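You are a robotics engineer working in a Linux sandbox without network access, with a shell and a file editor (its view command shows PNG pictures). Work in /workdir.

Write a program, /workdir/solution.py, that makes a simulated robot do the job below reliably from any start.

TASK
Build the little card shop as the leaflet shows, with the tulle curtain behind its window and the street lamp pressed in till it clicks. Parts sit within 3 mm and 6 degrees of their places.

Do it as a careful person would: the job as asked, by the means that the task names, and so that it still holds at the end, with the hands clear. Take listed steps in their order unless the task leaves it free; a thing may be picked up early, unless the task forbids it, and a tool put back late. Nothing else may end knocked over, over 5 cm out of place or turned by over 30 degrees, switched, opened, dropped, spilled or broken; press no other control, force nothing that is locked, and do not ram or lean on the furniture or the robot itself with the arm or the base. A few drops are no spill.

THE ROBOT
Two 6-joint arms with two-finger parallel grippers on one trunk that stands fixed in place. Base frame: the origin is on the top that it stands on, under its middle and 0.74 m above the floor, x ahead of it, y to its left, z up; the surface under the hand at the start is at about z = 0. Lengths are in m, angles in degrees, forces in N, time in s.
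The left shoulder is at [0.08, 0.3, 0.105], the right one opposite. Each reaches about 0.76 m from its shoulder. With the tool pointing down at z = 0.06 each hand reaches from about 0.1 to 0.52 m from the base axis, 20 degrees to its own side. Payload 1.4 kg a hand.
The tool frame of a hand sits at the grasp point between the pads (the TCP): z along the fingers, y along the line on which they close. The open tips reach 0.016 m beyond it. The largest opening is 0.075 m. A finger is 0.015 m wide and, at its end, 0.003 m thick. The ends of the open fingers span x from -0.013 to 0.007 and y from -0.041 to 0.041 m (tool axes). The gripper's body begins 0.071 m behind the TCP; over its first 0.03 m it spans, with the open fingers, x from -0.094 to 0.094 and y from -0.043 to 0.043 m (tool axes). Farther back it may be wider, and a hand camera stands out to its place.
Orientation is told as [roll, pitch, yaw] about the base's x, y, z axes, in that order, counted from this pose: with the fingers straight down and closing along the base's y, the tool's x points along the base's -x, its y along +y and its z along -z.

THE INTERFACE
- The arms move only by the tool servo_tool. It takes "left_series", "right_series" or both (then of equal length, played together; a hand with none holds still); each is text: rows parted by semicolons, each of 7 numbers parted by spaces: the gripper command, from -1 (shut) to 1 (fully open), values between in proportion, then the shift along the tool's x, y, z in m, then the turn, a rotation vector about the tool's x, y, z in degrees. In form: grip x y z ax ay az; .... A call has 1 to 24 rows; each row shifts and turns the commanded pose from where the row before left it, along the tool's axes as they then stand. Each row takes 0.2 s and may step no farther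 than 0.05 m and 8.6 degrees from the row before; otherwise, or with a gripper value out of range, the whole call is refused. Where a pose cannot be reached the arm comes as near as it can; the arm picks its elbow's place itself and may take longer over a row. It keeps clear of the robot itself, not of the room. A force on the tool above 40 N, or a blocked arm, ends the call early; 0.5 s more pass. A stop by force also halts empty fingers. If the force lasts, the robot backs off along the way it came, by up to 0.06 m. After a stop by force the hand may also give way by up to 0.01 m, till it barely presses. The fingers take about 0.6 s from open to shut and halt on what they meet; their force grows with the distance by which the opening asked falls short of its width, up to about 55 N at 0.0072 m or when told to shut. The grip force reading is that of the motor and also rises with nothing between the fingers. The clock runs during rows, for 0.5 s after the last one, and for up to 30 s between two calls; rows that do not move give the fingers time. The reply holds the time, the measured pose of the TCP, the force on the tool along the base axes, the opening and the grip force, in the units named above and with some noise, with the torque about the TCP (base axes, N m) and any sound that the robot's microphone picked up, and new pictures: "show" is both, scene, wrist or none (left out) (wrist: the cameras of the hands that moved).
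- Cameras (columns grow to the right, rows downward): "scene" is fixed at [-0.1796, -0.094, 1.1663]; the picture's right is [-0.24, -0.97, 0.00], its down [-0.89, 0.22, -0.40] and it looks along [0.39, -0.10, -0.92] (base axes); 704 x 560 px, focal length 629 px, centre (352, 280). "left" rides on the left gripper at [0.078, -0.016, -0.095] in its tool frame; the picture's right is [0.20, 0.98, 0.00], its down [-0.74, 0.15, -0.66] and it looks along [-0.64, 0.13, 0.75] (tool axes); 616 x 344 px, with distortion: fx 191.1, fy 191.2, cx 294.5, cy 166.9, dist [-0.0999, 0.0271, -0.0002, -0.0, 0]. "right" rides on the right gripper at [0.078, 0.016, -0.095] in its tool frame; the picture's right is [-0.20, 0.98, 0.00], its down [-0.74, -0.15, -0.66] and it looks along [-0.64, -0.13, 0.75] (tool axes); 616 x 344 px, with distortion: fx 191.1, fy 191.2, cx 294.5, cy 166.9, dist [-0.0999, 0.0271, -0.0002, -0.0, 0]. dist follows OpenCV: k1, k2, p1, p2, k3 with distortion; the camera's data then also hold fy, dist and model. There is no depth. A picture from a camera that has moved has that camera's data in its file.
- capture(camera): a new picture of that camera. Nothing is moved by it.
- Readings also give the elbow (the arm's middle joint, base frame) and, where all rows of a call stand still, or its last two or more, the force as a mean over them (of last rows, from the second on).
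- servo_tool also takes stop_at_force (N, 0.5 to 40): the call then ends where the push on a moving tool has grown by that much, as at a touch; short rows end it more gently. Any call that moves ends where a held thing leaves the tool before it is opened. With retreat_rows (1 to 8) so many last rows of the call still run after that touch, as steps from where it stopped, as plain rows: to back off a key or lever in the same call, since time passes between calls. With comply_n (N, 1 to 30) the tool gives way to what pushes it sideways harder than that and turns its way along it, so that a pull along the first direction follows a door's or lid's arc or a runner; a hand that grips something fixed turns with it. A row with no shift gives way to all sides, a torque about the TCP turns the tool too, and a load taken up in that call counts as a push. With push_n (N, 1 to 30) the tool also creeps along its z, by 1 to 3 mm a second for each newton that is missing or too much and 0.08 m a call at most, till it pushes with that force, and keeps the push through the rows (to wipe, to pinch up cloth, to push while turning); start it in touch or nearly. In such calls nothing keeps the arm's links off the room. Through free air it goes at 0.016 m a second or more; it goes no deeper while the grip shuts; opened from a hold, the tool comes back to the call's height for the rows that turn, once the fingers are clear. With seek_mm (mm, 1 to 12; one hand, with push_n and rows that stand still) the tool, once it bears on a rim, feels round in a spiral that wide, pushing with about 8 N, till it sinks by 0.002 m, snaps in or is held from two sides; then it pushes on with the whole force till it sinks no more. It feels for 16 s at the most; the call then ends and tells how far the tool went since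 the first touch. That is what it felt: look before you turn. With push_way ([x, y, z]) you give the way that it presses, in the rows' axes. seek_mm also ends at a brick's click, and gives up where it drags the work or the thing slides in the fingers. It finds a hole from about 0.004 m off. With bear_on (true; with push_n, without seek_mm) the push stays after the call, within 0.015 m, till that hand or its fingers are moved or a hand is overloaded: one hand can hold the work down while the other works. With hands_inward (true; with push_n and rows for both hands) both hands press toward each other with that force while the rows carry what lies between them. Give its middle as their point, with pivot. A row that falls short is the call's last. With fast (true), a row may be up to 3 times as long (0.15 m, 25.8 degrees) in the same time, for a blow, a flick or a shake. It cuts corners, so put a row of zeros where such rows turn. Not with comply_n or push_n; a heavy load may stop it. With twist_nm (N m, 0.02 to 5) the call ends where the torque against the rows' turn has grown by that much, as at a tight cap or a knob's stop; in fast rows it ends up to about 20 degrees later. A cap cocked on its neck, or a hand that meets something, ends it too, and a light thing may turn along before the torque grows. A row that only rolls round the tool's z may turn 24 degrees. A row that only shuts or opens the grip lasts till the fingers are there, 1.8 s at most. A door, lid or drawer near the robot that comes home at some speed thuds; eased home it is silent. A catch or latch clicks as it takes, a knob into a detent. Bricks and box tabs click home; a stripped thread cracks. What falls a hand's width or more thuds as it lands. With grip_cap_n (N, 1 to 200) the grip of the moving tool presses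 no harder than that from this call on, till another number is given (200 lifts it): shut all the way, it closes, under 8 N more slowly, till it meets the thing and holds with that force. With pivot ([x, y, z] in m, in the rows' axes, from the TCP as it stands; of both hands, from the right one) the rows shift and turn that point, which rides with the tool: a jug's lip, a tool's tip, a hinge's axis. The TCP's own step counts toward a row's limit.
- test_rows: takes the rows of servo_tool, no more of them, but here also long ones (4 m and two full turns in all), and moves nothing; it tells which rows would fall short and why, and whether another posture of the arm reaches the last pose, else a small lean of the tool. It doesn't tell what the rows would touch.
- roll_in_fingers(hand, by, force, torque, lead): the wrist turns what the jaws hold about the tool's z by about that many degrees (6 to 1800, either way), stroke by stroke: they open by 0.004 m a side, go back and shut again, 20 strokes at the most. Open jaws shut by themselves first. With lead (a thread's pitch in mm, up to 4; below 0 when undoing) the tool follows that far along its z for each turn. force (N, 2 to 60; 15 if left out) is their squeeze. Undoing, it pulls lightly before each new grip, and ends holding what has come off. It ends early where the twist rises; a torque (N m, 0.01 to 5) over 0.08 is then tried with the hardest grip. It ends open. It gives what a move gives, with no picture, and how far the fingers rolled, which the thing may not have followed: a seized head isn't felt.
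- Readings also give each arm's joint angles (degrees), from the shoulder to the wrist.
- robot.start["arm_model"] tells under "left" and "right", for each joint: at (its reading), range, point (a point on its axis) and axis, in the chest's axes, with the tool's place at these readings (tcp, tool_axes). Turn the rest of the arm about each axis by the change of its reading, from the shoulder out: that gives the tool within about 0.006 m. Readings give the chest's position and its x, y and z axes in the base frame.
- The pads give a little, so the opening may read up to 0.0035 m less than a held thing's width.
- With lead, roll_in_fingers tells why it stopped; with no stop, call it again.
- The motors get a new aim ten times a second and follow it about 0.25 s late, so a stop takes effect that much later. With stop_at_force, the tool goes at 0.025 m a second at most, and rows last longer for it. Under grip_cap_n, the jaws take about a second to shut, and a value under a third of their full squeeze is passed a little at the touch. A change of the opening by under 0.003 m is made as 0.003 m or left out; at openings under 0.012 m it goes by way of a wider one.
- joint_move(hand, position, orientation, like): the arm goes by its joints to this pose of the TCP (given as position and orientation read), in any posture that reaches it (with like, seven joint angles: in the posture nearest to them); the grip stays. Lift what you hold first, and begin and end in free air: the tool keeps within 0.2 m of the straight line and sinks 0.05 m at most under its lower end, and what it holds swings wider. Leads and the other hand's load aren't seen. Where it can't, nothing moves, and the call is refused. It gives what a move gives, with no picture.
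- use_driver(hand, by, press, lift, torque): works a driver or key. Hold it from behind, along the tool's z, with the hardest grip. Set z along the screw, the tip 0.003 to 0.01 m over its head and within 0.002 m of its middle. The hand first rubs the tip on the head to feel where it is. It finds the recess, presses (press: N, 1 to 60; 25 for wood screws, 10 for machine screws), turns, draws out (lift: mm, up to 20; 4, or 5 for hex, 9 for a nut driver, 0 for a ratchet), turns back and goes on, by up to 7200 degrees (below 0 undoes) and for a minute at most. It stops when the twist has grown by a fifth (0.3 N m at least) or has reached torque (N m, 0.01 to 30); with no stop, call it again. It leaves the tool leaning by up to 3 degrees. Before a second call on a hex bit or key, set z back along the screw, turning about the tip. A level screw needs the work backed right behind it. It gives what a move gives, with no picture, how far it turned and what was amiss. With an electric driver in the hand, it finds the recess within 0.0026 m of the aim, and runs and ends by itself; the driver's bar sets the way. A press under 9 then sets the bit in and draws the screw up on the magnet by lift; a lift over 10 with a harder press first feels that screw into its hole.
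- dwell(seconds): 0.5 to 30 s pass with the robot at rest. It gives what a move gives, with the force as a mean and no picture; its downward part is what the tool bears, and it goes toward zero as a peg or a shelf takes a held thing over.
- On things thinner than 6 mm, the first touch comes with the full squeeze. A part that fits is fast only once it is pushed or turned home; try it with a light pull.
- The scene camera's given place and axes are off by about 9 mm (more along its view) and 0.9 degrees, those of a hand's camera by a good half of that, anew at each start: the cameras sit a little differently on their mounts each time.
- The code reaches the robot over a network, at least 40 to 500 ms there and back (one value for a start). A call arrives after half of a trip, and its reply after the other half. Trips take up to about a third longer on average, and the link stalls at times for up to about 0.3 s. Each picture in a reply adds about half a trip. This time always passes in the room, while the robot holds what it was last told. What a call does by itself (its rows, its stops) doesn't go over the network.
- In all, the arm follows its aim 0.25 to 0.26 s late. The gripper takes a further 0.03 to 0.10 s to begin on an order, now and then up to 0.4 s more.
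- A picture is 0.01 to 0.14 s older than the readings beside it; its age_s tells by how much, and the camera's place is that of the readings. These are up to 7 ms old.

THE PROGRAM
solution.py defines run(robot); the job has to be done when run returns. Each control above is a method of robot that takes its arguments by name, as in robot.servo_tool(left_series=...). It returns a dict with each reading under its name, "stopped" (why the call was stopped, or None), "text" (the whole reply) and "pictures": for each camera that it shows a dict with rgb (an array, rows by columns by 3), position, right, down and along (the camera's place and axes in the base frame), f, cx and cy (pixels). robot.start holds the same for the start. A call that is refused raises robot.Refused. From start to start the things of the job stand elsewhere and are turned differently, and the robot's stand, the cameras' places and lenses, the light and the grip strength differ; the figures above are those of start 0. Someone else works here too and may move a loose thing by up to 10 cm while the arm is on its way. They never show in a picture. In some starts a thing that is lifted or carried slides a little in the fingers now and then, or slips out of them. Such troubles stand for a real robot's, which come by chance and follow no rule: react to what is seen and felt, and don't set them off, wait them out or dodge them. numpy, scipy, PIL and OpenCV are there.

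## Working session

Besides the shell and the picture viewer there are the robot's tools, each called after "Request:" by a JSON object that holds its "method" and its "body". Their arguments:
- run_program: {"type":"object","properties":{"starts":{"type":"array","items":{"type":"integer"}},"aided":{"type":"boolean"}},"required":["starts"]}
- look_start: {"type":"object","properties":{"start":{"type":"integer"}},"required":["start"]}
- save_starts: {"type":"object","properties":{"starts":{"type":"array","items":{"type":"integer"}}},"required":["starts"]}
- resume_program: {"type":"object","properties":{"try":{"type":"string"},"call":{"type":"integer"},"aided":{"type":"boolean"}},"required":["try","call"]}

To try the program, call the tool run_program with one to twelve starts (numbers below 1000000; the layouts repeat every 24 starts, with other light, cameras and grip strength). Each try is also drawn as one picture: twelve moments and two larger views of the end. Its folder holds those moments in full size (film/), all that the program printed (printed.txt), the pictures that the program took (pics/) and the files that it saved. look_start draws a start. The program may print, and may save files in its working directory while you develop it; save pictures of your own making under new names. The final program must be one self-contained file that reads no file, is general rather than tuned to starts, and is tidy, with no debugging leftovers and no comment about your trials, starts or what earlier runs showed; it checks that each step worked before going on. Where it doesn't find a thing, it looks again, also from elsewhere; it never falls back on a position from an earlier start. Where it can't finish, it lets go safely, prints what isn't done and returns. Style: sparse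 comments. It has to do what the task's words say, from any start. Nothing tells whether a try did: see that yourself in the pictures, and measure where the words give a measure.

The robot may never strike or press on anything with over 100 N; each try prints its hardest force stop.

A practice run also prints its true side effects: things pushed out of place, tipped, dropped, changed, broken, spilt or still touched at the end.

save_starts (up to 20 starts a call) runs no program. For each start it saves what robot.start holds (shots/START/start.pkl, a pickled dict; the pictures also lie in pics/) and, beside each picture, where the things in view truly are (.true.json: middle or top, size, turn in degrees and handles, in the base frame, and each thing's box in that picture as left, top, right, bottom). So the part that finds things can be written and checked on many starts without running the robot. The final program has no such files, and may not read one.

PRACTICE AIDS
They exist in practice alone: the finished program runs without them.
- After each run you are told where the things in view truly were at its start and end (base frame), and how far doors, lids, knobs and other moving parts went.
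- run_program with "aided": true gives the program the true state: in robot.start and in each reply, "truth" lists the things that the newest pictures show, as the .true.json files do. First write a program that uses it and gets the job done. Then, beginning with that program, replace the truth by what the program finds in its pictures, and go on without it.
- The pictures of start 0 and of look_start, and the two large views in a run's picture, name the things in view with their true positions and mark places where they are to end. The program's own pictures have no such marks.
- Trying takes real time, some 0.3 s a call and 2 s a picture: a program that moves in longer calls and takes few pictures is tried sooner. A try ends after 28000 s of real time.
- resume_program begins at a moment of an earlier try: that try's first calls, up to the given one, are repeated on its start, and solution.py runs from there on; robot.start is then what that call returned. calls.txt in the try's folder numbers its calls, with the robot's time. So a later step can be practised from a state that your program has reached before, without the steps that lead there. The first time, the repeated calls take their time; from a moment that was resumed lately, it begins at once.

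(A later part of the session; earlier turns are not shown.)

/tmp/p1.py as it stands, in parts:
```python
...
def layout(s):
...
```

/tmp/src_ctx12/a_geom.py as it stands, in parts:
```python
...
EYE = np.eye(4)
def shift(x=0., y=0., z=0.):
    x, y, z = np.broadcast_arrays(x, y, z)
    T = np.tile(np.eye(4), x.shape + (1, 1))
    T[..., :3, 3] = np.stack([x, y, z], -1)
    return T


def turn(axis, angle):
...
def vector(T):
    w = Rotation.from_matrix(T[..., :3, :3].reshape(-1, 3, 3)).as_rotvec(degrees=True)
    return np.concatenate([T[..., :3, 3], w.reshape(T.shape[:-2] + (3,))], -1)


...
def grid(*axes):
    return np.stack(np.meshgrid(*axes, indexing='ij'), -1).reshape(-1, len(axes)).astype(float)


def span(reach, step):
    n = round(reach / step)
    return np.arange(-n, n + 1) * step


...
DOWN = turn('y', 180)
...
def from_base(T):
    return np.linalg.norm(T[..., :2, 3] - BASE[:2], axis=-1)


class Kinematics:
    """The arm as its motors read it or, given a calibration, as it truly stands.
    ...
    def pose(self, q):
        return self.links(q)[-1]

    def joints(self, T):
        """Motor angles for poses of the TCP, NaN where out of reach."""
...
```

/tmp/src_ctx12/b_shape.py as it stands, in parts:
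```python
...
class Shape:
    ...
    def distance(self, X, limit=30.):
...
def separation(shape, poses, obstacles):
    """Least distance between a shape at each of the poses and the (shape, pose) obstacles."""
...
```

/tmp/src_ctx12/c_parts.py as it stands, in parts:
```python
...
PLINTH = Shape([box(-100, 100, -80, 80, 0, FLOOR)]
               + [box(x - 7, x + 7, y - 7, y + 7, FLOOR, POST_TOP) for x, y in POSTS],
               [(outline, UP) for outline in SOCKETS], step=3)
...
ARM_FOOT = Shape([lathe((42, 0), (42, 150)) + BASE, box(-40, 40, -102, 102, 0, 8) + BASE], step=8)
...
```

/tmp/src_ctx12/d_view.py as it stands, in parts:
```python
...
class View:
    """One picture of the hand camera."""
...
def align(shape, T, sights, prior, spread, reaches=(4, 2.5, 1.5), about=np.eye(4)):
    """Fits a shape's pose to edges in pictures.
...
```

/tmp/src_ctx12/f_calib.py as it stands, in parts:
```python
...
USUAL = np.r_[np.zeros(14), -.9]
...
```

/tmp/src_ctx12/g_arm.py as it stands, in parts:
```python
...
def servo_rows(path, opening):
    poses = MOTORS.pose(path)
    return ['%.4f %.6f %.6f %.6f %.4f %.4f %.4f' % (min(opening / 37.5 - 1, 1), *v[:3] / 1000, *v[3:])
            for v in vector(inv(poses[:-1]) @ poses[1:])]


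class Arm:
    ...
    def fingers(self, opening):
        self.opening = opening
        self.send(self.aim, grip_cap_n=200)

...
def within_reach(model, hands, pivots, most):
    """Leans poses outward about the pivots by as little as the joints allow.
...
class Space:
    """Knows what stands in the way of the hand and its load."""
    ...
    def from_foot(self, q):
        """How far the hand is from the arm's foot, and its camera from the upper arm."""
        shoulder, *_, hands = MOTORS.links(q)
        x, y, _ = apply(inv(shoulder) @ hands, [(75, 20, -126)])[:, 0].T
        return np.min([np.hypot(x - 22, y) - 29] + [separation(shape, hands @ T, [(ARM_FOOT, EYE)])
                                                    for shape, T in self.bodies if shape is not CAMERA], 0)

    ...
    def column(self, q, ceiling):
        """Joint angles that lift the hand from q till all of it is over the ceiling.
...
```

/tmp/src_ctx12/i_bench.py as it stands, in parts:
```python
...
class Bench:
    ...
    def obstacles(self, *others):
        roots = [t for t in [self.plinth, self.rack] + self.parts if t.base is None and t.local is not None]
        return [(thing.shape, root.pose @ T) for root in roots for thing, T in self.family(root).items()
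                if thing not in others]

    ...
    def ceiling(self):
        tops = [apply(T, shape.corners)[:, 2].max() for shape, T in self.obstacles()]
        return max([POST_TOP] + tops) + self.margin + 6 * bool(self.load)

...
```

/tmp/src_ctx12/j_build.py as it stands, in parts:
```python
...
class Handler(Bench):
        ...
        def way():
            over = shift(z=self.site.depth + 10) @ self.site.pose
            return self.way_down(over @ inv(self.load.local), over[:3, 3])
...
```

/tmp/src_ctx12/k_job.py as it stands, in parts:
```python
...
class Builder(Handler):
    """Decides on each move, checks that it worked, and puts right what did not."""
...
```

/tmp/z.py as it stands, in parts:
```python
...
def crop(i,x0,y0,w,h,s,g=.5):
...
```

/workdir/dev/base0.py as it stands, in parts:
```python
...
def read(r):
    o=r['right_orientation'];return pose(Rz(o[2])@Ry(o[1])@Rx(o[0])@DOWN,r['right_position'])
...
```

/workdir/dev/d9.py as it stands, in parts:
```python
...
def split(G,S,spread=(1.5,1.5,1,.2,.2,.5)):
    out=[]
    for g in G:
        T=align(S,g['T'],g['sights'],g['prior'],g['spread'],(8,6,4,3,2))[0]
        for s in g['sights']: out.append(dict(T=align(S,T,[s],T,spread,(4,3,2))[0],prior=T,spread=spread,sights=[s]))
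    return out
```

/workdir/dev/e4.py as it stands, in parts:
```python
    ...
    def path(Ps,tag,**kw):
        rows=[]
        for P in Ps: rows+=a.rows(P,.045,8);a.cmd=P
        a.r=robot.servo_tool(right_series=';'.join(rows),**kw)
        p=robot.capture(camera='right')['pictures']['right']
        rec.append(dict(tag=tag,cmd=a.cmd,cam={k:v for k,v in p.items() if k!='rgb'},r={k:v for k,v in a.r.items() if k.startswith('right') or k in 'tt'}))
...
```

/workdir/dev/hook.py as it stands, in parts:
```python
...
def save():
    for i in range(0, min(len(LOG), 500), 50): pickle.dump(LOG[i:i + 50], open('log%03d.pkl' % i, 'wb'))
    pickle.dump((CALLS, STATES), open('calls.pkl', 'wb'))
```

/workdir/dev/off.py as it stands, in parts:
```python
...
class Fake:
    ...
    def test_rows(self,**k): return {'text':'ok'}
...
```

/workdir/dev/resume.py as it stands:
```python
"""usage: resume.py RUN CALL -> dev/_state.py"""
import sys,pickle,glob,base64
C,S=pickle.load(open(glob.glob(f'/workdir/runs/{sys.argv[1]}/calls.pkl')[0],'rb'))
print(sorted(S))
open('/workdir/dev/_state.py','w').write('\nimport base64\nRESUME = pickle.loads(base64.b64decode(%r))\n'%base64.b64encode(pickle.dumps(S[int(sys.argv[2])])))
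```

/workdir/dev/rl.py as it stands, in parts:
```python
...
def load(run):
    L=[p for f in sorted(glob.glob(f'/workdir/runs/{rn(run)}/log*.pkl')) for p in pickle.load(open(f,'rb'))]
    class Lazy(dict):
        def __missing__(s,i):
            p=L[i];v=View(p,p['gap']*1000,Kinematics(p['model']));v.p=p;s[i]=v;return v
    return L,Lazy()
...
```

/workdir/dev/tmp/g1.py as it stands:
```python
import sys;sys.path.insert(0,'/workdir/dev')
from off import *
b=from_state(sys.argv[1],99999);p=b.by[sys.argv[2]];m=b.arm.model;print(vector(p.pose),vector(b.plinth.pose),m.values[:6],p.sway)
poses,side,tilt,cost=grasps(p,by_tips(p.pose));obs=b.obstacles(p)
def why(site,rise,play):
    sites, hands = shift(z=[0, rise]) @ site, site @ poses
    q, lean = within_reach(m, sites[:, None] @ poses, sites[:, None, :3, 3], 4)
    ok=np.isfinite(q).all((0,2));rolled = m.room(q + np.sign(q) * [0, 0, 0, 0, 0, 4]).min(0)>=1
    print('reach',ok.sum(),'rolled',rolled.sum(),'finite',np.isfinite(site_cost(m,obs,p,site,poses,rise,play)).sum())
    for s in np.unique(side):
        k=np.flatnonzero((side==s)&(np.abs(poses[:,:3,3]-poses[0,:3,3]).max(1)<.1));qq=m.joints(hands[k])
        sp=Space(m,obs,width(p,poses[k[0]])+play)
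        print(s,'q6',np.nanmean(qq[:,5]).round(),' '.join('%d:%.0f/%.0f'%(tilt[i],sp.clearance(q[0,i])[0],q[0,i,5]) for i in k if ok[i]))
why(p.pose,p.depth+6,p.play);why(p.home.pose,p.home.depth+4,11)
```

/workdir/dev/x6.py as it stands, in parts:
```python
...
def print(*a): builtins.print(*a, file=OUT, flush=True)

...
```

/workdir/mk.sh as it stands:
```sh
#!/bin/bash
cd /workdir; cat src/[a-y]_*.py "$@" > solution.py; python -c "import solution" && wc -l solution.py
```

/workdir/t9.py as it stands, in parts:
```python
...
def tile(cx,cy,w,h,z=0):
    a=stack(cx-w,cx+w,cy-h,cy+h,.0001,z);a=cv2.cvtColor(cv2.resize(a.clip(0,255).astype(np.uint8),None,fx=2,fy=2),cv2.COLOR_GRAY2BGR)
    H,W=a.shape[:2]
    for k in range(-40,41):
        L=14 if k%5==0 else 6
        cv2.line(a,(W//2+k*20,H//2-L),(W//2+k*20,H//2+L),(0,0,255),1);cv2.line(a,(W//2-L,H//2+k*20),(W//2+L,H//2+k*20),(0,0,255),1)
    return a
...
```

```bash
cd /workdir && cat dev/tmp/p1.py | head -30; ./mk.sh; python dev/tmp/g1.py 43_40 'front wall' | cut -c1-260; python dev/tmp/g1.py 43_35 'right pot' | tail -26 | cut -c1-200
```

```text
import sys;sys.path.insert(0,'/workdir/dev')
from lib import *
import json
NAMES={'counter':'little shop counter','dress form':'little dress form','lamp':'little street lamp','roof':'lattice roof','chimney':'brick chimney','left pot':'little rose pot','right pot':'little rose pot'}
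def layout(s):
    t=json.load(open(f'/workdir/shots/{s}/pics/000_scene.true.json'))['things']
    d={}
    for x in t: d.setdefault(x['name'],[]).append(shift(x['centre'][0]*1000,x['centre'][1]*1000,0)@turn('z',x['yaw']))
    plinth=Thing('plinth',PLINTH);plinth.put(d['shop plinth'][0]);rack=Thing('rack',RACK);rack.put(d['shop front wall'][0]@shift(0,-56));P=kit(plinth,rack)
    for p in P:
        if p.slot is not None: p.put(p.slot.pose,rack)
        elif d.get(NAMES[p.name]): p.put(d[NAMES[p.name]].pop())
    return plinth,rack,P
if __name__=='__main__':
  m=Kinematics(USUAL)
  for s in range(24):
    t0=time.time();plinth,rack,P=layout(s);out=[]
    fw=P[7];J=[]
    for side in (0,180):
        G=shift(0,0,76)@turn('z',side)@DOWN;J+=['%4.0f>%4.0f'%(m.joints(fw.pose@G)[5],m.joints(fw.home.pose@G)[5])]
    for p in P:
        if p.local is None: out.append(p.name[:5]+':-');p.put(p.home.pose,p.home.host);continue
        obs=[(t.shape,t.pose) for t in [plinth,rack]+P if t is not p and t.local is not None]
        R=rank_grasps(m,obs,p,p.pose,p.home)
        nm=p.name.replace('left ','l').replace('right ','r')[:4]
        if not R or R[0][0]>3.5 or p.name=="lamp": out.append(f"{nm}:{R[0][0]:.1f}/{np.degrees(np.arcsin(R[0][1][2,0])):.0f}/{R[0][1][2,3]:.0f}" if R else f"{nm}:XXXX")
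        p.put(p.home.pose,p.home.host)
    print(s,'plinth',vector(plinth.pose)[[0,1,5]].round(),*J,' '.join(out),'%.0fs'%(time.time()-t0),flush=True)
1977 solution.py
[368.49 -87.91   5.79   0.02   0.15 -95.02] [ 336.51 -298.55   -0.12    0.02   -0.02  -13.81] [ 0.    0.27 -0.19 -1.04 -0.1  -0.55] 0
reach 101 rolled 92 finite 71
0.0 q6 130.0 
180.0 q6 -41.0 -55:-1/-48 -50:-2/-49 -45:2/-50 -40:10/-50 -35:17/-50 -30:22/-50 -25:26/-49 -20:30/-48 -15:30/-47 -10:30/-46 -5:30/-45 0:30/-44 5:30/-42 10:30/-41
reach 71 rolled 71 finite 46
0.0 q6 9.0 -55:2/11 -50:2/11 -45:2/12 -40:2/12 -35:2/11 -30:2/11 -25:2/11 -20:1/11 -15:1/10 -10:1/10 -5:1/10 0:1/9
180.0 q6 -168.0 
345.0 q6 -0.0 -55:20/-1 -50:23/-1 -45:26/-1 -40:29/-1 -35:30/-1 -30:30/-1 -25:30/-1 -20:30/-1 -15:30/-1 -10:30/-1 -5:30/-1 0:30/-1 5:25/-0 10:17/-0 15:8/-0 20:2/-0
reach 372 rolled 364 finite 8
0.0 q6 83.0 -25:-9/112 -20:-9/104 -15:-7/97 -10:-7/90 -5:-7/84 0:-7/77 5:-6/71 10:-7/66 15:-7/60 20:-7/56 25:-7/51 30:-6/47 35:-6/43 40:-7/39 45:-7/35 50:-7/31 55:-6/28
15.0 q6 72.0 -35:-3/112 -30:-4/104 -25:-6/96 -20:-6/89 -15:-6/82 -10:-6/75 -5:-7/69 0:-6/64 5:-6/59 10:-6/54 15:-6/50 20:-8/46 25:-9/43 30:-10/39 35:-6/36 40:-6/32 45:-6/29 50:-6/26 55:-6/23
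30.0 q6 61.0 -45:-1/114 -40:-2/104 -35:-4/95 -30:-4/87 -25:-5/79 -20:-6/72 -15:-6/66 -10:-6/61 -5:-7/56 0:-7/51 5:-7/47 10:-7/44 15:-8/40 20:-10/37 25:-12/34 30:-13/32 35:-10/29 40:-8/26 45:-8/24 50:-
45.0 q6 49.0 -50:4/107 -45:1/95 -40:-1/85 -35:-4/76 -30:-5/68 -25:-3/61 -20:-6/56 -15:-5/51 -10:-6/47 -5:-6/43 0:-8/40 5:-8/37 10:-8/34 15:-12/31 20:-15/29 25:-16/27 30:-16/25 35:-15/23 40:-11/21 45:-
60.0 q6 36.0 -55:-5/100 -50:-1/85 -45:0/72 -40:1/62 -35:-1/54 -30:-5/48 -25:-2/43 -20:-5/39 -15:-5/36 -10:-5/33 -5:-3/30 0:-5/28 5:-6/26 10:-12/24 15:-16/22 20:-16/21 25:-16/19 30:-15/18 35:-16/16 40:
75.0 q6 22.0 -55:-25/72 -50:-17/55 -45:-8/44 -40:0/37 -35:2/32 -30:-1/28 -25:-3/25 -20:-6/23 -15:-6/21 -10:-7/19 -5:-7/18 0:-7/17 5:-7/16 10:-11/14 15:-16/13 20:-16/13 25:-16/12 30:-16/11 35:-21/10 40
90.0 q6 7.0 -45:-28/12 -40:-20/10 -35:-4/9 -30:-2/8 -25:-4/7 -20:-4/7 -15:-6/6 -10:-8/6 -5:-8/6 0:-8/5 5:-8/5 10:-11/5 15:-16/5 20:-15/5 25:-15/4 30:-15/4 35:-18/4 40:-27/4 45:-30/4 50:-18/4 55:-16/3
105.0 q6 -9.0 -50:-18/-28 -45:-7/-21 -40:-10/-17 -35:-6/-14 -30:-7/-12 -25:-11/-10 -20:-20/-9 -15:-23/-8 -10:-16/-7 -5:-9/-6 0:-8/-6 5:-8/-5 10:-9/-4 15:-8/-4 20:-9/-3 25:-10/-3 30:-11/-2 35:-18/-2 40
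120.0 q6 -24.0 -55:-19/-81 -50:-13/-64 -45:-6/-52 -40:-4/-43 -35:-6/-37 -30:-5/-32 -25:-6/-28 -20:-7/-25 -15:-7/-23 -10:-6/-21 -5:-6/-19 0:-6/-17 5:-6/-15 10:-6/-14 15:-10/-13 20:-13/-11 25:-15/-10 30
135.0 q6 -37.0 -55:3/-104 -50:-1/-90 -45:-3/-78 -40:-3/-67 -35:-3/-59 -30:-6/-52 -25:-5/-46 -20:-6/-42 -15:-5/-38 -10:-6/-34 -5:-5/-31 0:-5/-28 5:-6/-26 10:-10/-24 15:-15/-21 20:-16/-20 25:-16/-18 30:
150.0 q6 -49.0 -50:-3/-110 -45:-3/-99 -40:-5/-88 -35:-5/-79 -30:-5/-71 -25:-4/-64 -20:-5/-58 -15:-6/-53 -10:-5/-48 -5:-5/-44 0:-5/-40 5:-6/-37 10:-12/-33 15:-16/-31 20:-16/-28 25:-16/-25 30:-16/-23 35
165.0 q6 -61.0 -45:-6/-115 -40:-6/-106 -35:-5/-97 -30:-6/-89 -25:-5/-81 -20:-6/-74 -15:-6/-68 -10:-6/-62 -5:-4/-57 0:-5/-52 5:-5/-48 10:-12/-44 15:-16/-40 20:-16/-37 25:-16/-33 30:-16/-30 35:-21/-27 4
180.0 q6 -72.0 -35:-7/-113 -30:-7/-105 -25:-7/-98 -20:-7/-90 -15:-4/-83 -10:-3/-77 -5:-3/-71 0:-3/-65 5:-4/-59 10:-7/-55 15:-7/-50 20:-11/-46 25:-14/-42 30:-15/-38 35:-16/-34 40:-16/-31 45:-16/-27 50:
195.0 q6 -83.0 -25:-6/-113 -20:-4/-106 -15:-4/-99 -10:-4/-92 -5:-3/-85 0:-2/-78 5:-1/-72 10:-3/-66 15:-4/-61 20:-5/-55 25:-5/-50 30:-5/-46 35:-5/-41 40:-7/-37 45:-7/-33 50:-7/-29 55:-14/-25
210.0 q6 -93.0 -15:-3/-114 -10:-3/-107 -5:-1/-100 0:-1/-93 5:-1/-86 10:1/-79 15:1/-72 20:-1/-66 25:-2/-60 30:-3/-54 35:-3/-49 40:-4/-44 45:-6/-39 50:-8/-34 55:-8/-30
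225.0 q6 -104.0 -5:-1/-117 0:1/-109 5:0/-102 10:-0/-94 15:-2/-86 20:-3/-78 25:-2/-71 30:-3/-63 35:-4/-56 40:-4/-50 45:-4/-44 50:-4/-39 55:-6/-33
240.0 q6 -115.0 10:-7/-112 15:-8/-103 20:-9/-94 25:-9/-83 30:-10/-73 35:-11/-64 40:-12/-55 45:-13/-48 50:-13/-41 55:-14/-34
255.0 q6 -126.0 20:-37/-116 25:-38/-102 30:-38/-86 35:-39/-70 40:-40/-56 45:-41/-45 50:-40/-36 55:-41/-29
270.0 q6 -137.0 30:-36/-116
285.0 q6 137.0 45:-39/37 50:-38/28 55:-33/22
300.0 q6 126.0 20:-29/110 25:-28/98
315.0 q6 115.0 10:-1/109 15:-0/100 20:0/91 25:1/82
330.0 q6 104.0 -5:-5/115 0:-5/107 5:-4/100 10:-4/92 15:-2/85 20:-0/77 25:2/70 30:3/64 35:3/57
345.0 q6 93.0 -15:-7/113 -10:-5/106 -5:-6/99 0:-5/92 5:-6/85 10:-6/78 15:-5/72 20:-6/66 25:-6/60 30:-4/55 35:-3/50 40:-1/45 45:0/41 50:1/36
```

```bash
cd /workdir && cat > dev/tmp/p3.py <<'E'
import sys;sys.path.insert(0,'/workdir/dev/tmp')
from p1 import *
m=Kinematics(USUAL)
for s in range(28):
    plinth,rack,P=layout(s);fw=P[7];J=[]
    for side in (0,180):
        G=shift(0,0,76)@turn('z',side)@DOWN;J+=['%4.0f>%4.0f'%(m.joints(fw.pose@G)[5],m.joints(fw.home.pose@G)[5])]
    r=[from_base(p.pose) for p in P if p.local is not None and not p.slot];h=[from_base(p.home.pose) for p in P[:11]];c=[from_base(p.pose) for p in P if p.slot]
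    print('%2d'%s,'plinth %4.0f %4.0f %4.0f'%tuple(vector(plinth.pose)[[0,1,5]]),' rack %4.0f %4.0f %4.0f'%tuple(vector(rack.pose)[[0,1,5]]),*J,' loose r %3.0f-%3.0f'%(min(r),max(r)),'homes %3.0f-%3.0f'%(min(h),max(h)),'cards %3.0f-%3.0f'%(min(c),max(c)))
E
python dev/tmp/p3.py
```

```text
 0 plinth  283 -460   77  rack  314 -187  -84   97>-102  -68>  62  loose r 221-538 homes 219-364 cards 160-386
 1 plinth  328 -378   -7  rack  323 -175  -90  104> -12  -62> 164  loose r 196-555 homes 205-348 cards 173-395
 2 plinth  256 -348  -97  rack  326 -128  -90  111>  70  -56> -84  loose r 277-476 homes 145-263 cards 203-415
 3 plinth  200 -493  176  rack  323 -275  -90   87> 125  -78> -39  loose r 389-634 homes 164-303 cards 152-376
 4 plinth  337 -335  175  rack  298 -128  -95  118>-177  -50>   2  loose r 119-411 homes 209-362 cards 188-386
 5 plinth  273 -293  -85  rack  329  -73  -92  121>  74  -49> -81  loose r 111-415 homes 156-275 cards 246-441
 6 plinth  285 -320  -90  rack  302  -78  -86  117>  73  -52> -83  loose r  98-494 homes 169-288 cards 219-422
 7 plinth  277 -409  -91  rack  329 -200  -90  100>  53  -66>-107  loose r 218-509 homes 161-300 cards 168-394
 8 plinth  331 -431   -6  rack  323 -175  -90  104> -20  -62> 153  loose r 201-496 homes 227-366 cards 173-395
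 9 plinth  214 -430   85  rack  311 -206  -83   93>-111  -72>  50  loose r 322-477 homes 151-298 cards 151-378
10 plinth  335 -303  -83  rack  292  -83  -90  121>  72  -48> -88  loose r 134-422 homes 217-337 cards 214-407
11 plinth  132 -477 -176  rack  315 -203 -100  108>  97  -58> -56  loose r 284-539 homes 124-251 cards 158-373
12 plinth  334 -369   99  rack  247 -116  -79  110>-103  -56>  61  loose r 251-503 homes 227-373 cards 150-361
13 plinth  293 -381  180  rack  248 -125  -86  114> 163  -52> -12  loose r 187-442 homes 188-321 cards 150-351
14 plinth  300 -352   84  rack  319  -93 -101  127> -86  -43>  75  loose r 157-435 homes 184-322 cards 236-413
15 plinth  282 -385    8  rack  295 -186  -89  103> -28  -63> 141  loose r 180-528 homes 166-307 cards 143-366
16 plinth  332 -299  -14  rack  310  -82  -95  124>   8  -46>-168  loose r 125-459 homes 184-347 cards 231-417
17 plinth  279 -433  -88  rack  321 -193  -90  101>  47  -65>-116  loose r 134-501 homes 166-316 cards 163-388
18 plinth  285 -320  -90  rack  295  -89  -90  120>  73  -49> -83  loose r 157-392 homes 169-288 cards 211-406
19 plinth  258 -393  -95  rack  325 -179  -90  103>  58  -63> -99  loose r 147-517 homes 145-278 cards 173-396
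20 plinth  258 -311   70  rack  323  -75  -90  119> -65  -50>  94  loose r 205-413 homes 140-269 cards 239-437
21 plinth  324 -297  -29  rack  323  -75  -90  119>  22  -50>-150  loose r 145-435 homes 165-337 cards 239-437
22 plinth  349 -503  -67  rack  331 -268  -91   89>  26  -76>-147  loose r 244-618 homes 254-425 cards 158-384
23 plinth  155 -528 -172  rack  276 -272  -87   84>  96  -78> -63  loose r 333-586 homes 182-307 cards 108-330
24 plinth  283 -460   77  rack  314 -187  -84   97>-102  -68>  62  loose r 221-538 homes 219-364 cards 160-386
25 plinth  328 -378   -7  rack  323 -175  -90  104> -12  -62> 164  loose r 196-555 homes 205-348 cards 173-395
26 plinth  256 -348  -97  rack  326 -128  -90  111>  70  -56> -84  loose r 277-476 homes 145-263 cards 203-415
27 plinth  200 -493  176  rack  323 -275  -90   87> 125  -78> -39  loose r 389-634 homes 164-303 cards 152-376
```

```bash
cd /workdir && grep -n '== left pot' -A14 runs/043_start35/dev.txt | cut -c1-170; python dev/resume.py 043_start35 1 2>/dev/null | head -1
```

```text
142:== left pot cost 7.9 tilt 20 [ 0.  0. 27.] to [  6. -58.  16.] pic 122 call 565
143-   locate left pot 122 0.75 [  58.94 -650.69    0.25   -0.  ]
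144-   locate left pot 123 0.72 [  59.31 -650.26    0.28   -0.  ]
145-   take [-2.14  0.37 -0.01  0.27  0.02  0.  ] [-2.14  0.37 -0.01  0.27  0.02  0.  ]
146-   gap 21.3 force 60 call 578
147-   plinth [ 122.51 -482.78   -0.02 -177.36] [ 56.   167.77  79.29  44.     5.95]
148-   plinth [ 122.58 -482.84   -0.11 -177.64] [48.   74.28 48.43 23.   12.46]
149-   plinth [ 123.06 -482.76   -0.27 -177.4 ] 0.83
150-   lower -2 [-0.32  1.26  0.25  1.16  0.79 -0.45] F [0.4, 0.4, 5.3]
151-   !! call 594 None ["right hand out of reach, approached as far as the arm can: row 3 (row 3: the arm would meet the robot's body; short by 0.004 m and 1.0 degrees)"
152-   press 6 [-0.33  2.6  -0.37  1.96  1.08 -0.64] F [-0.2, 0.0, 6.7]
153- examine left pot 0.69 [-0.7  1.1  0.  -0.1 -0.1 -0. ] TRUE [ -0.05  -0.39  -0.   -27.  ] tilt 0 pic 130 1
154-Trouble with the right pot: no grasp will do.
155- recover 1197 130
156-Trouble with the right pot: no grasp will do.
[91, 105, 126, 127, 145, 164, 165, 180, 274, 291, 316, 322, 337, 362, 363, 379, 404, 405, 420, 446, 447, 460, 486, 494, 500, 505, 519, 540, 541, 578, 599, 600, 1199, 1814, 2417, 3024, 3647, 4265]
```

```bash
cd /workdir && python dev/resume.py 043_start35 600 >/dev/null; cat > dev/x17.py <<'E'

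def plan2(self, part, away):
    arm=self.arm; m=arm.model; obs=self.obstacles(part); site=part.home.pose
    side,tilt,z=grid(np.arange(0,360,7.5),span(55,5),[27,32]).T
    poses=shift(0,0,z)@turn('z',side)@turn('y',tilt)@DOWN
    hands=site@poses
    q,lean=within_reach(m,hands,np.tile(site[:3,3],(len(hands),1)),4)
    k=np.flatnonzero(np.isfinite(q).all(1))
    sp=Space(m,obs,30)
    cl=np.min([separation(s,m.pose(q[k])@T,sp.obstacles) for s,T in sp.bodies],0);ff=sp.from_foot(q[k])
    ok=(cl>1)&(ff>-5);k,cl,ff=k[ok],cl[ok],ff[ok]
    o=np.argsort(-(np.minimum(cl,4)*3+np.minimum(ff,22)))[:60];res={}
    for op in (34,29,21):
        arm.fingers(op)
        for i in o:
            try: way=sp.column(q[k[i]],self.ceiling())[::-1]
            except NoWay: res.setdefault(i,[]).append('noway');continue
            path = np.vstack([np.linspace(arm.aim, way[0], 9)[:-1], np.subtract(way[-17:], arm.sag)])
            t=arm.robot.test_rows(right_series=';'.join(servo_rows(path, arm.opening)))['text']
            res.setdefault(i,[]).append('%d:%s %s'%(len(path)-1,re.findall(r'\d+',t.split('(')[0]),re.findall(r'by ([\d.]+) m',t)))
    print(t)
    for i in o: print(side[k[i]],tilt[k[i]],z[k[i]],'cl %.1f ff %.0f'%(cl[i],ff[i]),q[k[i]].round(),*res[i])
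    raise KeyError
Builder.plan = plan2
E
./mk.sh dev/hook.py dev/_state.py dev/x17.py dev/x6.py
```

```text
2148 solution.py
```

Request:
{"method": "resume_program", "body": {"try": "043_start35", "call": 600, "aided": true}}

```text
start 35: the program ran to its end; ended at 1216 s after 183 calls; force stops 0; side effects: none; picture: runs/046_start35/film.png
truly, at the start (base frame, m): shop plinth middle [0.132, -0.477, 0.051], turned -176.0 degrees; striped rear wall middle [0.425, -0.223, 0.048], turned -100.0 degrees; short side wall middle [0.253, -0.233, 0.048], turned -100.0 degrees; short side wall middle [0.322, -0.164, 0.048], turned -100.0 degrees; shop front wall middle [0.37, -0.213, 0.048], turned -100.0 degrees; tulle curtain middle [0.198, -0.223, 0.045], turned -100.0 degrees; arched gate middle [0.212, -0.134, 0.04], turned -100.0 degrees; little dress form middle [0.324, -0.545, 0.035], turned 112.0 degrees; little shop counter middle [0.377, -0.6, 0.017], turned 103.0 degrees; little rose pot middle [0.399, -0.4, 0.016], turned -37.0 degrees; little rose pot middle [0.069, -0.646, 0.016], turned 105.0 degrees; lattice roof middle [0.388, -0.728, 0.023], turned -176.0 degrees; roof sign middle [0.267, -0.149, 0.024], turned -100.0 degrees; brick chimney middle [0.313, -0.429, 0.017], turned -14.0 degrees; little street lamp middle [0.206, -0.692, 0.038], turned 98.0 degrees; blue house page middle [0.37, 0.245, 0.005], turned -92.0 degrees
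truly, at the end (base frame, m): shop plinth middle [0.131, -0.479, 0.051], turned -177.0 degrees; striped rear wall middle [0.134, -0.541, 0.058], turned -177.0 degrees; short side wall middle [0.06, -0.502, 0.058], turned 93.0 degrees; short side wall middle [0.204, -0.496, 0.058], turned 93.0 degrees; shop front wall middle [0.13, -0.457, 0.058], turned -177.0 degrees; tulle curtain middle [0.104, -0.472, 0.047], turned 4.0 degrees; arched gate middle [0.167, -0.438, 0.042], turned 4.0 degrees; little dress form middle [0.106, -0.494, 0.043], turned 82.0 degrees; little shop counter middle [0.166, -0.51, 0.025], turned 3.0 degrees; little rose pot middle [0.399, -0.4, 0.016], turned -37.0 degrees; little rose pot middle [0.122, -0.421, 0.024], turned 156.0 degrees; lattice roof middle [0.388, -0.728, 0.023], turned -176.0 degrees; roof sign middle [0.266, -0.149, 0.024], turned -100.0 degrees; brick chimney middle [0.313, -0.429, 0.017], turned -14.0 degrees; little street lamp middle [0.206, -0.692, 0.038], turned 98.0 degrees; blue house page middle [0.37, 0.245, 0.005], turned -92.0 degrees
```

```bash
cd /workdir && head -42 runs/046_start35/dev.txt | tr -s ' ' | tr -d "'" | cut -c1-190
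```

```text
right hand would fall short: row 15 (row 15: the arm would meet the robots body; short by 0.006 m and 0.0 degrees; no clear posture reaches the last pose from here; it does with the tool tur
330.0 30.0 32.0 cl 4.3 ff 20 [-142. -26. 154. 64. 61. 64.] 15:[2, 3, 4, 5, 6, 7, 8, 9, 10, 11, 12, 13, 14, 15] [0.003] 15:[3, 4, 5, 6, 7, 8, 9, 10, 11, 12, 13, 14, 15] [0.021] 15:[3, 4, 5, 6
330.0 35.0 32.0 cl 6.6 ff 19 [-147. -21. 155. 63. 58. 57.] 15:[2, 3, 4, 5, 6, 7, 8, 9, 10, 11, 12, 13, 14, 15] [0.004] 15:[2, 3, 4, 5, 6, 7, 8, 14, 15] [0.003] 15:[3, 4, 5, 6, 7, 14, 15] [0.
337.5 40.0 32.0 cl 4.2 ff 19 [-146. -10. 152. 62. 57. 48.] 15:[2, 3, 4, 5, 6, 7, 14, 15] [0.006] 15:[2, 3, 4, 5, 6, 7, 14, 15] [0.005] 15:[3, 4, 5, 6, 7, 14, 15] [0.021]
90.0 -35.0 32.0 cl 4.4 ff 18 [-78. -66. 158. 51. 94. 9.] 15:[6, 7, 8, 9, 10, 11, 12, 13, 14, 15] [0.003] 15:[6, 7, 8, 9, 10, 11, 12, 13, 14, 15] [0.003] 15:[6, 7, 8, 9, 10, 11, 12, 13, 14, 1
37.5 -50.0 32.0 cl 4.8 ff 17 [-34. -27. 151. 73. 137. 116.] 15:[4, 5, 6, 7, 8, 9, 10, 11, 12, 13, 14, 15] [0.005] 15:[4, 5, 6, 7, 8, 9, 10, 11, 12, 13, 14, 15] [0.005] 15:[4, 5, 6, 7, 8, 9, 
330.0 25.0 32.0 cl 2.8 ff 20 [-137. -31. 154. 64. 65. 70.] 15:[3, 4, 5, 6, 7, 14, 15] [0.016] 15:[3, 4, 5, 6, 7, 14, 15] [0.014] 15:[3, 4, 5, 6, 7, 14, 15] [0.011]
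45.0 -50.0 27.0 cl 4.8 ff 15 [-33. -34. 155. 70. 138. 107.] 15:[4, 5, 6, 7, 8, 9, 10, 11, 12, 13, 14, 15] [0.004] 15:[4, 5, 6, 7, 8, 9, 10, 11, 12, 13, 14, 15] [0.004] 15:[4, 5, 6, 7, 8, 9, 
45.0 -50.0 32.0 cl 6.3 ff 15 [-33. -34. 154. 71. 138. 107.] 15:[4, 5, 6, 7, 8, 9, 10, 11, 12, 13, 14, 15] [0.004] 15:[4, 5, 6, 7, 8, 9, 10, 11, 12, 13, 14, 15] [0.004] 15:[4, 5, 6, 7, 8, 9, 
217.5 10.0 32.0 cl 4.2 ff 15 [-48. -37. 151. 66. 99. -86.] 15:[15] [0.013] 15:[15] [0.011] 15:[15] [0.003]
337.5 35.0 32.0 cl 2.5 ff 19 [-143. -16. 152. 63. 60. 54.] 15:[2, 3, 4, 5, 6, 7, 8, 9, 10, 11, 12, 13, 14, 15] [0.003] 15:[3, 4, 5, 6, 7, 8, 14, 15] [0.022] 15:[3, 4, 5, 6, 7, 14, 15] [0.018
225.0 0.0 32.0 cl 3.4 ff 17 [ -64. -39. 149. 68. 89. -109.] 15:[14, 15] [0.005] 15:[15] [0.017] 15:[15] [0.006]
217.5 5.0 32.0 cl 3.3 ff 17 [-55. -38. 150. 66. 94. -94.] 15:[15] [0.017] 15:[15] [0.017] 15:[] []
82.5 -30.0 32.0 cl 1.4 ff 22 [-76. -57. 155. 52. 98. 18.] 15:[6, 7, 8, 9, 10, 11, 12, 13, 14, 15] [0.002] 15:[6, 7, 8, 9, 10, 11, 12, 13, 14, 15] [0.002] 15:[6, 7, 8, 9, 10, 11, 12, 13, 14, 
90.0 -35.0 27.0 cl 3.2 ff 16 [-78. -66. 159. 51. 94. 9.] 15:[6, 7, 8, 9, 10, 11, 12, 13, 14, 15] [0.005] 15:[6, 7, 8, 9, 10, 11, 12, 13, 14, 15] [0.005] 15:[6, 7, 8, 9, 10, 11, 12, 13, 14, 1
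210.0 15.0 32.0 cl 3.9 ff 14 [-42. -32. 150. 64. 103. -72.] 15:[14, 15] [0.01] 15:[14, 15] [0.004] 15:[15] [0.003]
82.5 -35.0 32.0 cl 5.9 ff 14 [-72. -64. 157. 52. 102. 20.] 15:[6, 7, 8, 9, 10, 11, 12, 13, 14, 15] [0.004] 15:[6, 7, 8, 9, 10, 11, 12, 13, 14, 15] [0.004] 15:[6, 7, 8, 9, 10, 11, 12, 13, 14,
225.0 5.0 32.0 cl 3.2 ff 16 [ -56. -40. 151. 67. 94. -102.] 15:[14, 15] [0.006] 15:[14, 15] [0.005] 15:[15] [0.013]
45.0 -45.0 32.0 cl 3.1 ff 16 [-40. -39. 153. 67. 134. 95.] 15:[4, 5, 6, 7, 8, 9, 10, 11, 12, 13, 14, 15] [0.005] 15:[4, 5, 6, 7, 8, 9, 10, 11, 12, 13, 14, 15] [0.005] 15:[4, 5, 6, 7, 8, 9, 1
322.5 30.0 32.0 cl 6.2 ff 13 [-146. -32. 157. 65. 60. 68.] 15:[2, 3, 4, 5, 6, 7, 13, 14, 15] [0.004] 15:[2, 3, 4, 5, 6, 7, 14, 15] [0.003] 15:[3, 4, 5, 6, 7, 15] [0.017]
322.5 25.0 32.0 cl 5.2 ff 13 [-139. -36. 156. 65. 64. 76.] 15:[3, 4, 5, 6, 7, 8, 9, 10, 11, 12, 13, 14, 15] [0.019] 15:[3, 4, 5, 6, 7, 14, 15] [0.018] 15:[3, 4, 5, 6, 7, 15] [0.016]
337.5 40.0 27.0 cl 3.0 ff 16 [-146. -9. 152. 61. 57. 48.] 15:[2, 3, 4, 5, 6, 7, 8, 9, 14, 15] [0.006] 15:[2, 3, 4, 5, 6, 7, 8, 9, 14, 15] [0.005] 15:[3, 4, 5, 6, 7, 8, 14, 15] [0.022]
37.5 -50.0 27.0 cl 3.6 ff 14 [-34. -27. 152. 72. 137. 116.] 15:[4, 5, 6, 7, 8, 9, 10, 11, 12, 13, 14, 15] [0.005] 15:[4, 5, 6, 7, 8, 9, 10, 11, 12, 13, 14, 15] [0.005] 15:[4, 5, 6, 7, 8, 9, 
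330.0 20.0 32.0 cl 1.5 ff 20 [-131. -35. 153. 65. 69. 77.] 15:[3, 4, 5, 6, 7, 8, 9, 10, 11, 12, 13, 14, 15] [0.016] 15:[3, 4, 5, 6, 7, 8, 14, 15] [0.014] 15:[3, 4, 5, 6, 7, 14, 15] [0.011]
330.0 35.0 27.0 cl 2.7 ff 16 [-147. -20. 156. 61. 58. 57.] 15:[2, 3, 4, 5, 6, 7, 14, 15] [0.005] 15:[2, 3, 4, 5, 6, 7, 14, 15] [0.003] 15:[3, 4, 5, 6, 7, 14, 15] [0.02]
330.0 25.0 27.0 cl 2.4 ff 17 [-137. -30. 155. 63. 65. 70.] 15:[3, 4, 5, 6, 7, 14, 15] [0.017] 15:[3, 4, 5, 6, 7, 14, 15] [0.016] 15:[3, 4, 5, 6, 7, 15] [0.012]
202.5 20.0 32.0 cl 3.5 ff 13 [-39. -24. 149. 63. 107. -61.] 15:[13, 14, 15] [0.005] 15:[13, 14, 15] [0.005] 15:[14] [0.004]
210.0 10.0 32.0 cl 2.8 ff 16 [-48. -34. 150. 65. 99. -79.] 15:[14, 15] [0.009] 15:[15] [0.021] 15:[] []
330.0 30.0 27.0 cl 2.5 ff 16 [-142. -26. 155. 62. 61. 64.] 15:[2, 3, 4, 5, 6, 7, 14, 15] [0.004] 15:[2, 3, 4, 5, 6, 7, 14, 15] [0.003] 15:[3, 4, 5, 6, 7, 14, 15] [0.019]
345.0 45.0 32.0 cl 1.6 ff 19 [-144. 0. 148. 63. 56. 41.] 15:[2, 3, 4, 5, 6, 7, 8, 9, 10, 14, 15] [0.004] 15:[3, 4, 5, 6, 7, 8, 9, 14, 15] [0.021] 15:[3, 4, 5, 6, 7, 8, 9, 15] [0.018]
225.0 10.0 32.0 cl 2.9 ff 15 [-48. -41. 152. 67. 99. -94.] 15:[15] [0.016] 15:[15] [0.013] 15:[15] [0.011]
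337.5 35.0 27.0 cl 2.5 ff 16 [-143. -15. 153. 61. 60. 54.] 15:[2, 3, 4, 5, 6, 7, 8, 9, 10, 11, 12, 13, 14, 15] [0.003] 15:[3, 4, 5, 6, 7, 8, 14, 15] [0.022] 15:[3, 4, 5, 6, 7, 14, 15] [0.018
322.5 20.0 32.0 cl 3.6 ff 13 [-132. -40. 155. 66. 69. 84.] 15:[3, 4, 5, 6, 7, 14, 15] [0.016] 15:[3, 4, 5, 6, 7, 15] [0.015] 15:[3, 4, 5, 6, 7, 15] [0.012]
217.5 15.0 32.0 cl 2.9 ff 14 [-41. -36. 152. 65. 104. -79.] 15:[14, 15] [0.005] 15:[15] [0.015] 15:[15] [0.009]
45.0 -45.0 27.0 cl 2.1 ff 16 [-40. -39. 154. 66. 134. 95.] 15:[4, 5, 6, 7, 8, 9, 10, 11, 12, 13, 14, 15] [0.004] 15:[4, 5, 6, 7, 8, 9, 10, 11, 12, 13, 14, 15] [0.004] 15:[4, 5, 6, 7, 8, 9, 1
337.5 30.0 32.0 cl 1.1 ff 19 [-139. -21. 152. 63. 63. 59.] 15:[3, 4, 5, 6, 7, 8, 9, 10, 11, 12, 13, 14, 15] [0.021] 15:[3, 4, 5, 6, 7, 8, 14, 15] [0.02] 15:[3, 4, 5, 6, 7, 15] [0.017]
97.5 -40.0 32.0 cl 6.0 ff 10 [-86. -74. 160. 52. 85. -3.] 15:[12, 13, 14, 15] [0.015] 15:[12, 13, 14, 15] [0.015] 15:[12, 13, 14, 15] [0.015]
345.0 50.0 32.0 cl 2.8 ff 14 [-146. 6. 147. 64. 54. 36.] 15:[2, 3, 4, 5, 6, 7, 8, 9, 10, 14, 15] [0.004] 15:[3, 4, 5, 6, 7, 8, 9, 14, 15] [0.021] 15:[3, 4, 5, 6, 7, 8, 9, 15] [0.017]
330.0 20.0 27.0 cl 1.5 ff 17 [-131. -34. 154. 63. 69. 77.] 15:[3, 4, 5, 6, 7, 8, 14, 15] [0.015] 15:[3, 4, 5, 6, 7, 14, 15] [0.014] 15:[3, 4, 5, 6, 7, 14, 15] [0.011]
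37.5 -45.0 32.0 cl 1.6 ff 17 [-41. -33. 151. 70. 133. 105.] 15:[4, 5, 6, 7, 8, 9, 10, 11, 12, 13, 14, 15] [0.005] 15:[4, 5, 6, 7, 8, 9, 10, 11, 12, 13, 14, 15] [0.005] 15:[4, 5, 6, 7, 8, 9, 
210.0 20.0 32.0 cl 2.9 ff 13 [-37. -28. 151. 64. 108. -66.] 15:[14, 15] [0.01] 15:[14, 15] [0.005] 15:[15] [0.006]
75.0 -35.0 32.0 cl 3.1 ff 12 [-67. -61. 157. 53. 109. 32.] 15:[6, 7, 8, 9, 10, 11, 12, 13, 14, 15] [0.004] 15:[6, 7, 8, 9, 10, 11, 12, 13, 14, 15] [0.004] 15:[6, 7, 8, 9, 10, 11, 12, 13, 14,
```

```bash
cd /workdir && ./mk.sh && cat > dev/tmp/p4.py <<'E'
import sys;sys.path.insert(0,'/workdir/dev/tmp')
from p1 import *
for s in range(24):
    plinth,rack,P=layout(s)
    d=[ARM_FOOT.distance(p.home.pose[None,:3,3],200)[0] for p in P[:11]]
    sep=separation(PLINTH,plinth.pose[None],[(ARM_FOOT,EYE)])[0]
    if min(d)<115: print(s,'sep %.0f'%sep,'socket %.0f'%min(d),P[np.argmin(d)].name,{p.name:round(separation(PLINTH,plinth.pose[None],[(p.shape,p.pose)])[0]) for p in P+[rack] if p.local is not None and separation(PLINTH,plinth.pose[None],[(p.shape,p.pose)])[0]<30})
E
python dev/tmp/p4.py; python - <<'E'
from PIL import Image
im=Image.open('/workdir/shots/11/pics/000_scene.png');print(im.size);im.crop((350,150,704,460)).resize((1062,930),Image.LANCZOS).save('/tmp/o.png')
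E
```

```text
1977 solution.py
2 sep 30 socket 92 right pot {'rack': 23}
3 sep 6 socket 58 right pot {}
5 sep 30 socket 106 lamp {'left pot': 23, 'rack': 23}
9 sep 30 socket 52 rear wall {'rack': 16}
11 sep -3 socket 20 right pot {}
15 sep 30 socket 107 left wall {'rack': 17}
19 sep 30 socket 96 right pot {'dress form': 7, 'rack': 19}
20 sep 30 socket 98 rear wall {'rack': 22}
23 sep 30 socket 69 left pot {'roof': 10}
(704, 560)
```

View /tmp/o.png

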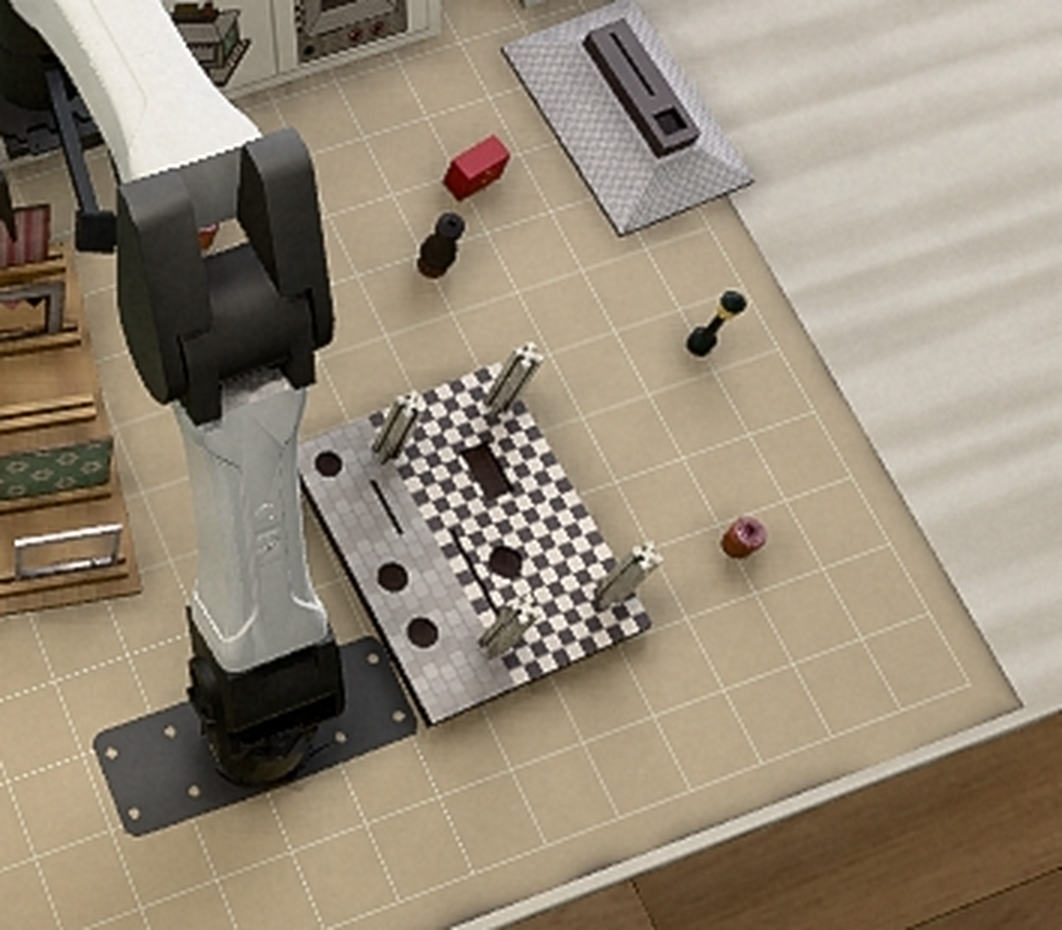

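```bash
cd /workdir && cat > dev/tmp/e2.py <<'E'
import sys;sys.path.insert(0,'/workdir/dev')
from off import *
for s in range(30,42):
    try: L=pickle.load(open(f'/workdir/runs/043_start{s}/log000.pkl','rb'))
    except Exception as e: L=None
    t=open(f'/workdir/runs/043_start{s}/dev.txt').read()
    g=lambda pat:np.array([float(x) for x in re.findall(pat,t)] or [np.nan])
    rack=g(r'locate rack \d+ ([\d.]+)');gate=g(r'examine gate ([\d.]+)');cur=g(r'examine curtain ([\d.]+)');sign=g(r'examine sign ([\d.]+)');oth=g(r'locate (?:counter|dress form|left pot|right pot|lamp|roof|chimney) \d+ ([\d.]+)')
    x=''
    if L:
        V=[View(p,p['gap']*1000,Kinematics(L[25]['model'])) for p in L[10:19]];P=L[25]['things']['plinth'][0]
        x='plinth %.2f grey %.0f'%(np.mean([align(PLINTH,P,[(v,EYE,[v.fingers])],P,(1,1,.2,.05,.05,.4))[1] for v in V]),np.median([v.grey for v in V]))
        x+=' noise %.1f'%np.median([np.median(np.abs(cv2.Laplacian(v.grey,-1))) for v in V])
    print(s,x,'| rack %.2f %.2f  other %.2f %.2f gate %s cur %.2f sign %s'%(rack.min(),np.median(rack),np.percentile(oth,15),np.median(oth),gate,cur.min(),sign))
E
python dev/tmp/e2.py; ls runs/043_start34 runs/043_start34/pics | head -20
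```

```text
30 plinth 0.79 grey 174 noise 4.0 | rack 0.53 0.62  other 0.63 0.71 gate [0.59 0.63 0.7 ] cur 0.65 sign [0.53]
31 plinth 0.83 grey 177 noise 8.0 | rack 0.55 0.67  other 0.64 0.76 gate [0.65 0.6  0.65 0.61] cur 0.57 sign [0.63]
32 plinth 0.72 grey 168 noise 3.7 | rack 0.44 0.57  other 0.59 0.72 gate [0.46 0.51 0.45 0.57] cur 0.45 sign [0.5]
33 plinth 0.82 grey 127 noise 6.0 | rack 0.44 0.68  other 0.62 0.72 gate [0.5  0.48 0.61] cur 0.53 sign [0.49 0.59]
34  | rack 0.33 0.36  other nan nan gate [nan] cur nan sign [nan]
35 plinth 0.83 grey 154 noise 3.3 | rack 0.56 0.68  other 0.53 0.59 gate [0.7 0.7] cur 0.69 sign [nan]
36 plinth 0.72 grey 156 noise 6.3 | rack 0.38 0.48  other 0.41 0.64 gate [0.54 0.58 0.53] cur 0.52 sign [nan]
37 plinth 0.79 grey 147 noise 3.7 | rack 0.48 0.67  other 0.55 0.68 gate [0.67 0.71 0.67 0.47 0.51 0.7 ] cur 0.55 sign [0.55]
38 plinth 0.71 grey 150 noise 3.3 | rack 0.36 0.54  other 0.54 0.61 gate [0.49 0.6  0.55 0.37] cur 0.50 sign [nan]
39 plinth 0.78 grey 165 noise 7.3 | rack 0.49 0.64  other 0.62 0.72 gate [0.54 0.61 0.5 ] cur 0.59 sign [0.64]
40 plinth 0.78 grey 151 noise 7.3 | rack 0.45 0.60  other 0.58 0.68 gate [0.6  0.58] cur 0.60 sign [nan]
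41 plinth 0.82 grey 159 noise 4.7 | rack 0.51 0.76  other 0.62 0.72 gate [0.66 0.56 0.68 0.6 ] cur 0.56 sign [0.5 0.7]
runs/043_start34:
calls.txt
dev.txt
film
film.png
pics
printed.txt
solution.py

runs/043_start34/pics:
000_left.json
000_left.png
000_right.json
000_right.png
000_scene.json
000_scene.png
004_right.json
004_right.png
007_right.json
007_right.png
```

```bash
cd /workdir && cut -c1-120 runs/043_start34/dev.txt | head -30; tail -3 runs/043_start34/calls.txt | cut -c1-200; ls runs/043_start34/pics/*.png | wc -l; python - <<'E'
from PIL import Image
import glob
f=sorted(glob.glob('/workdir/runs/043_start34/pics/*right.png'))
im=Image.new('RGB',(1232,688))
for i,k in enumerate([20,21,22,23]): im.paste(Image.open(f[k]),(i%2*616,i//2*344))
im.save('/tmp/o.png')
E
```

```text
   search rack 0.55 0.42 tilt 0
   search roof 0.87 0.54 tilt 0
   search counter 0.67 0.65 tilt 0
   search dress form 0.73 0.58 tilt 0
   search left pot 0.85 0.55 tilt 0
   search right pot 0.71 0.52 tilt 0
   search lamp 0.70 0.53 tilt 0
   search chimney 0.75 0.63 tilt 0
   locate rack 22 0.36 [273.1  -76.41   0.25 -89.36]
   search rack 0.63 0.34 tilt 0
   locate rack 30 0.33 [274.08 -75.79  -0.81 -89.34]
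   search rack 0.52 0.36 tilt 0
   locate rack 38 0.41 [273.81 -76.02  -0.08 -89.38]
91 205.2 s servo_tool
92 210.7 s servo_tool
93 215.3 s servo_tool
43
```

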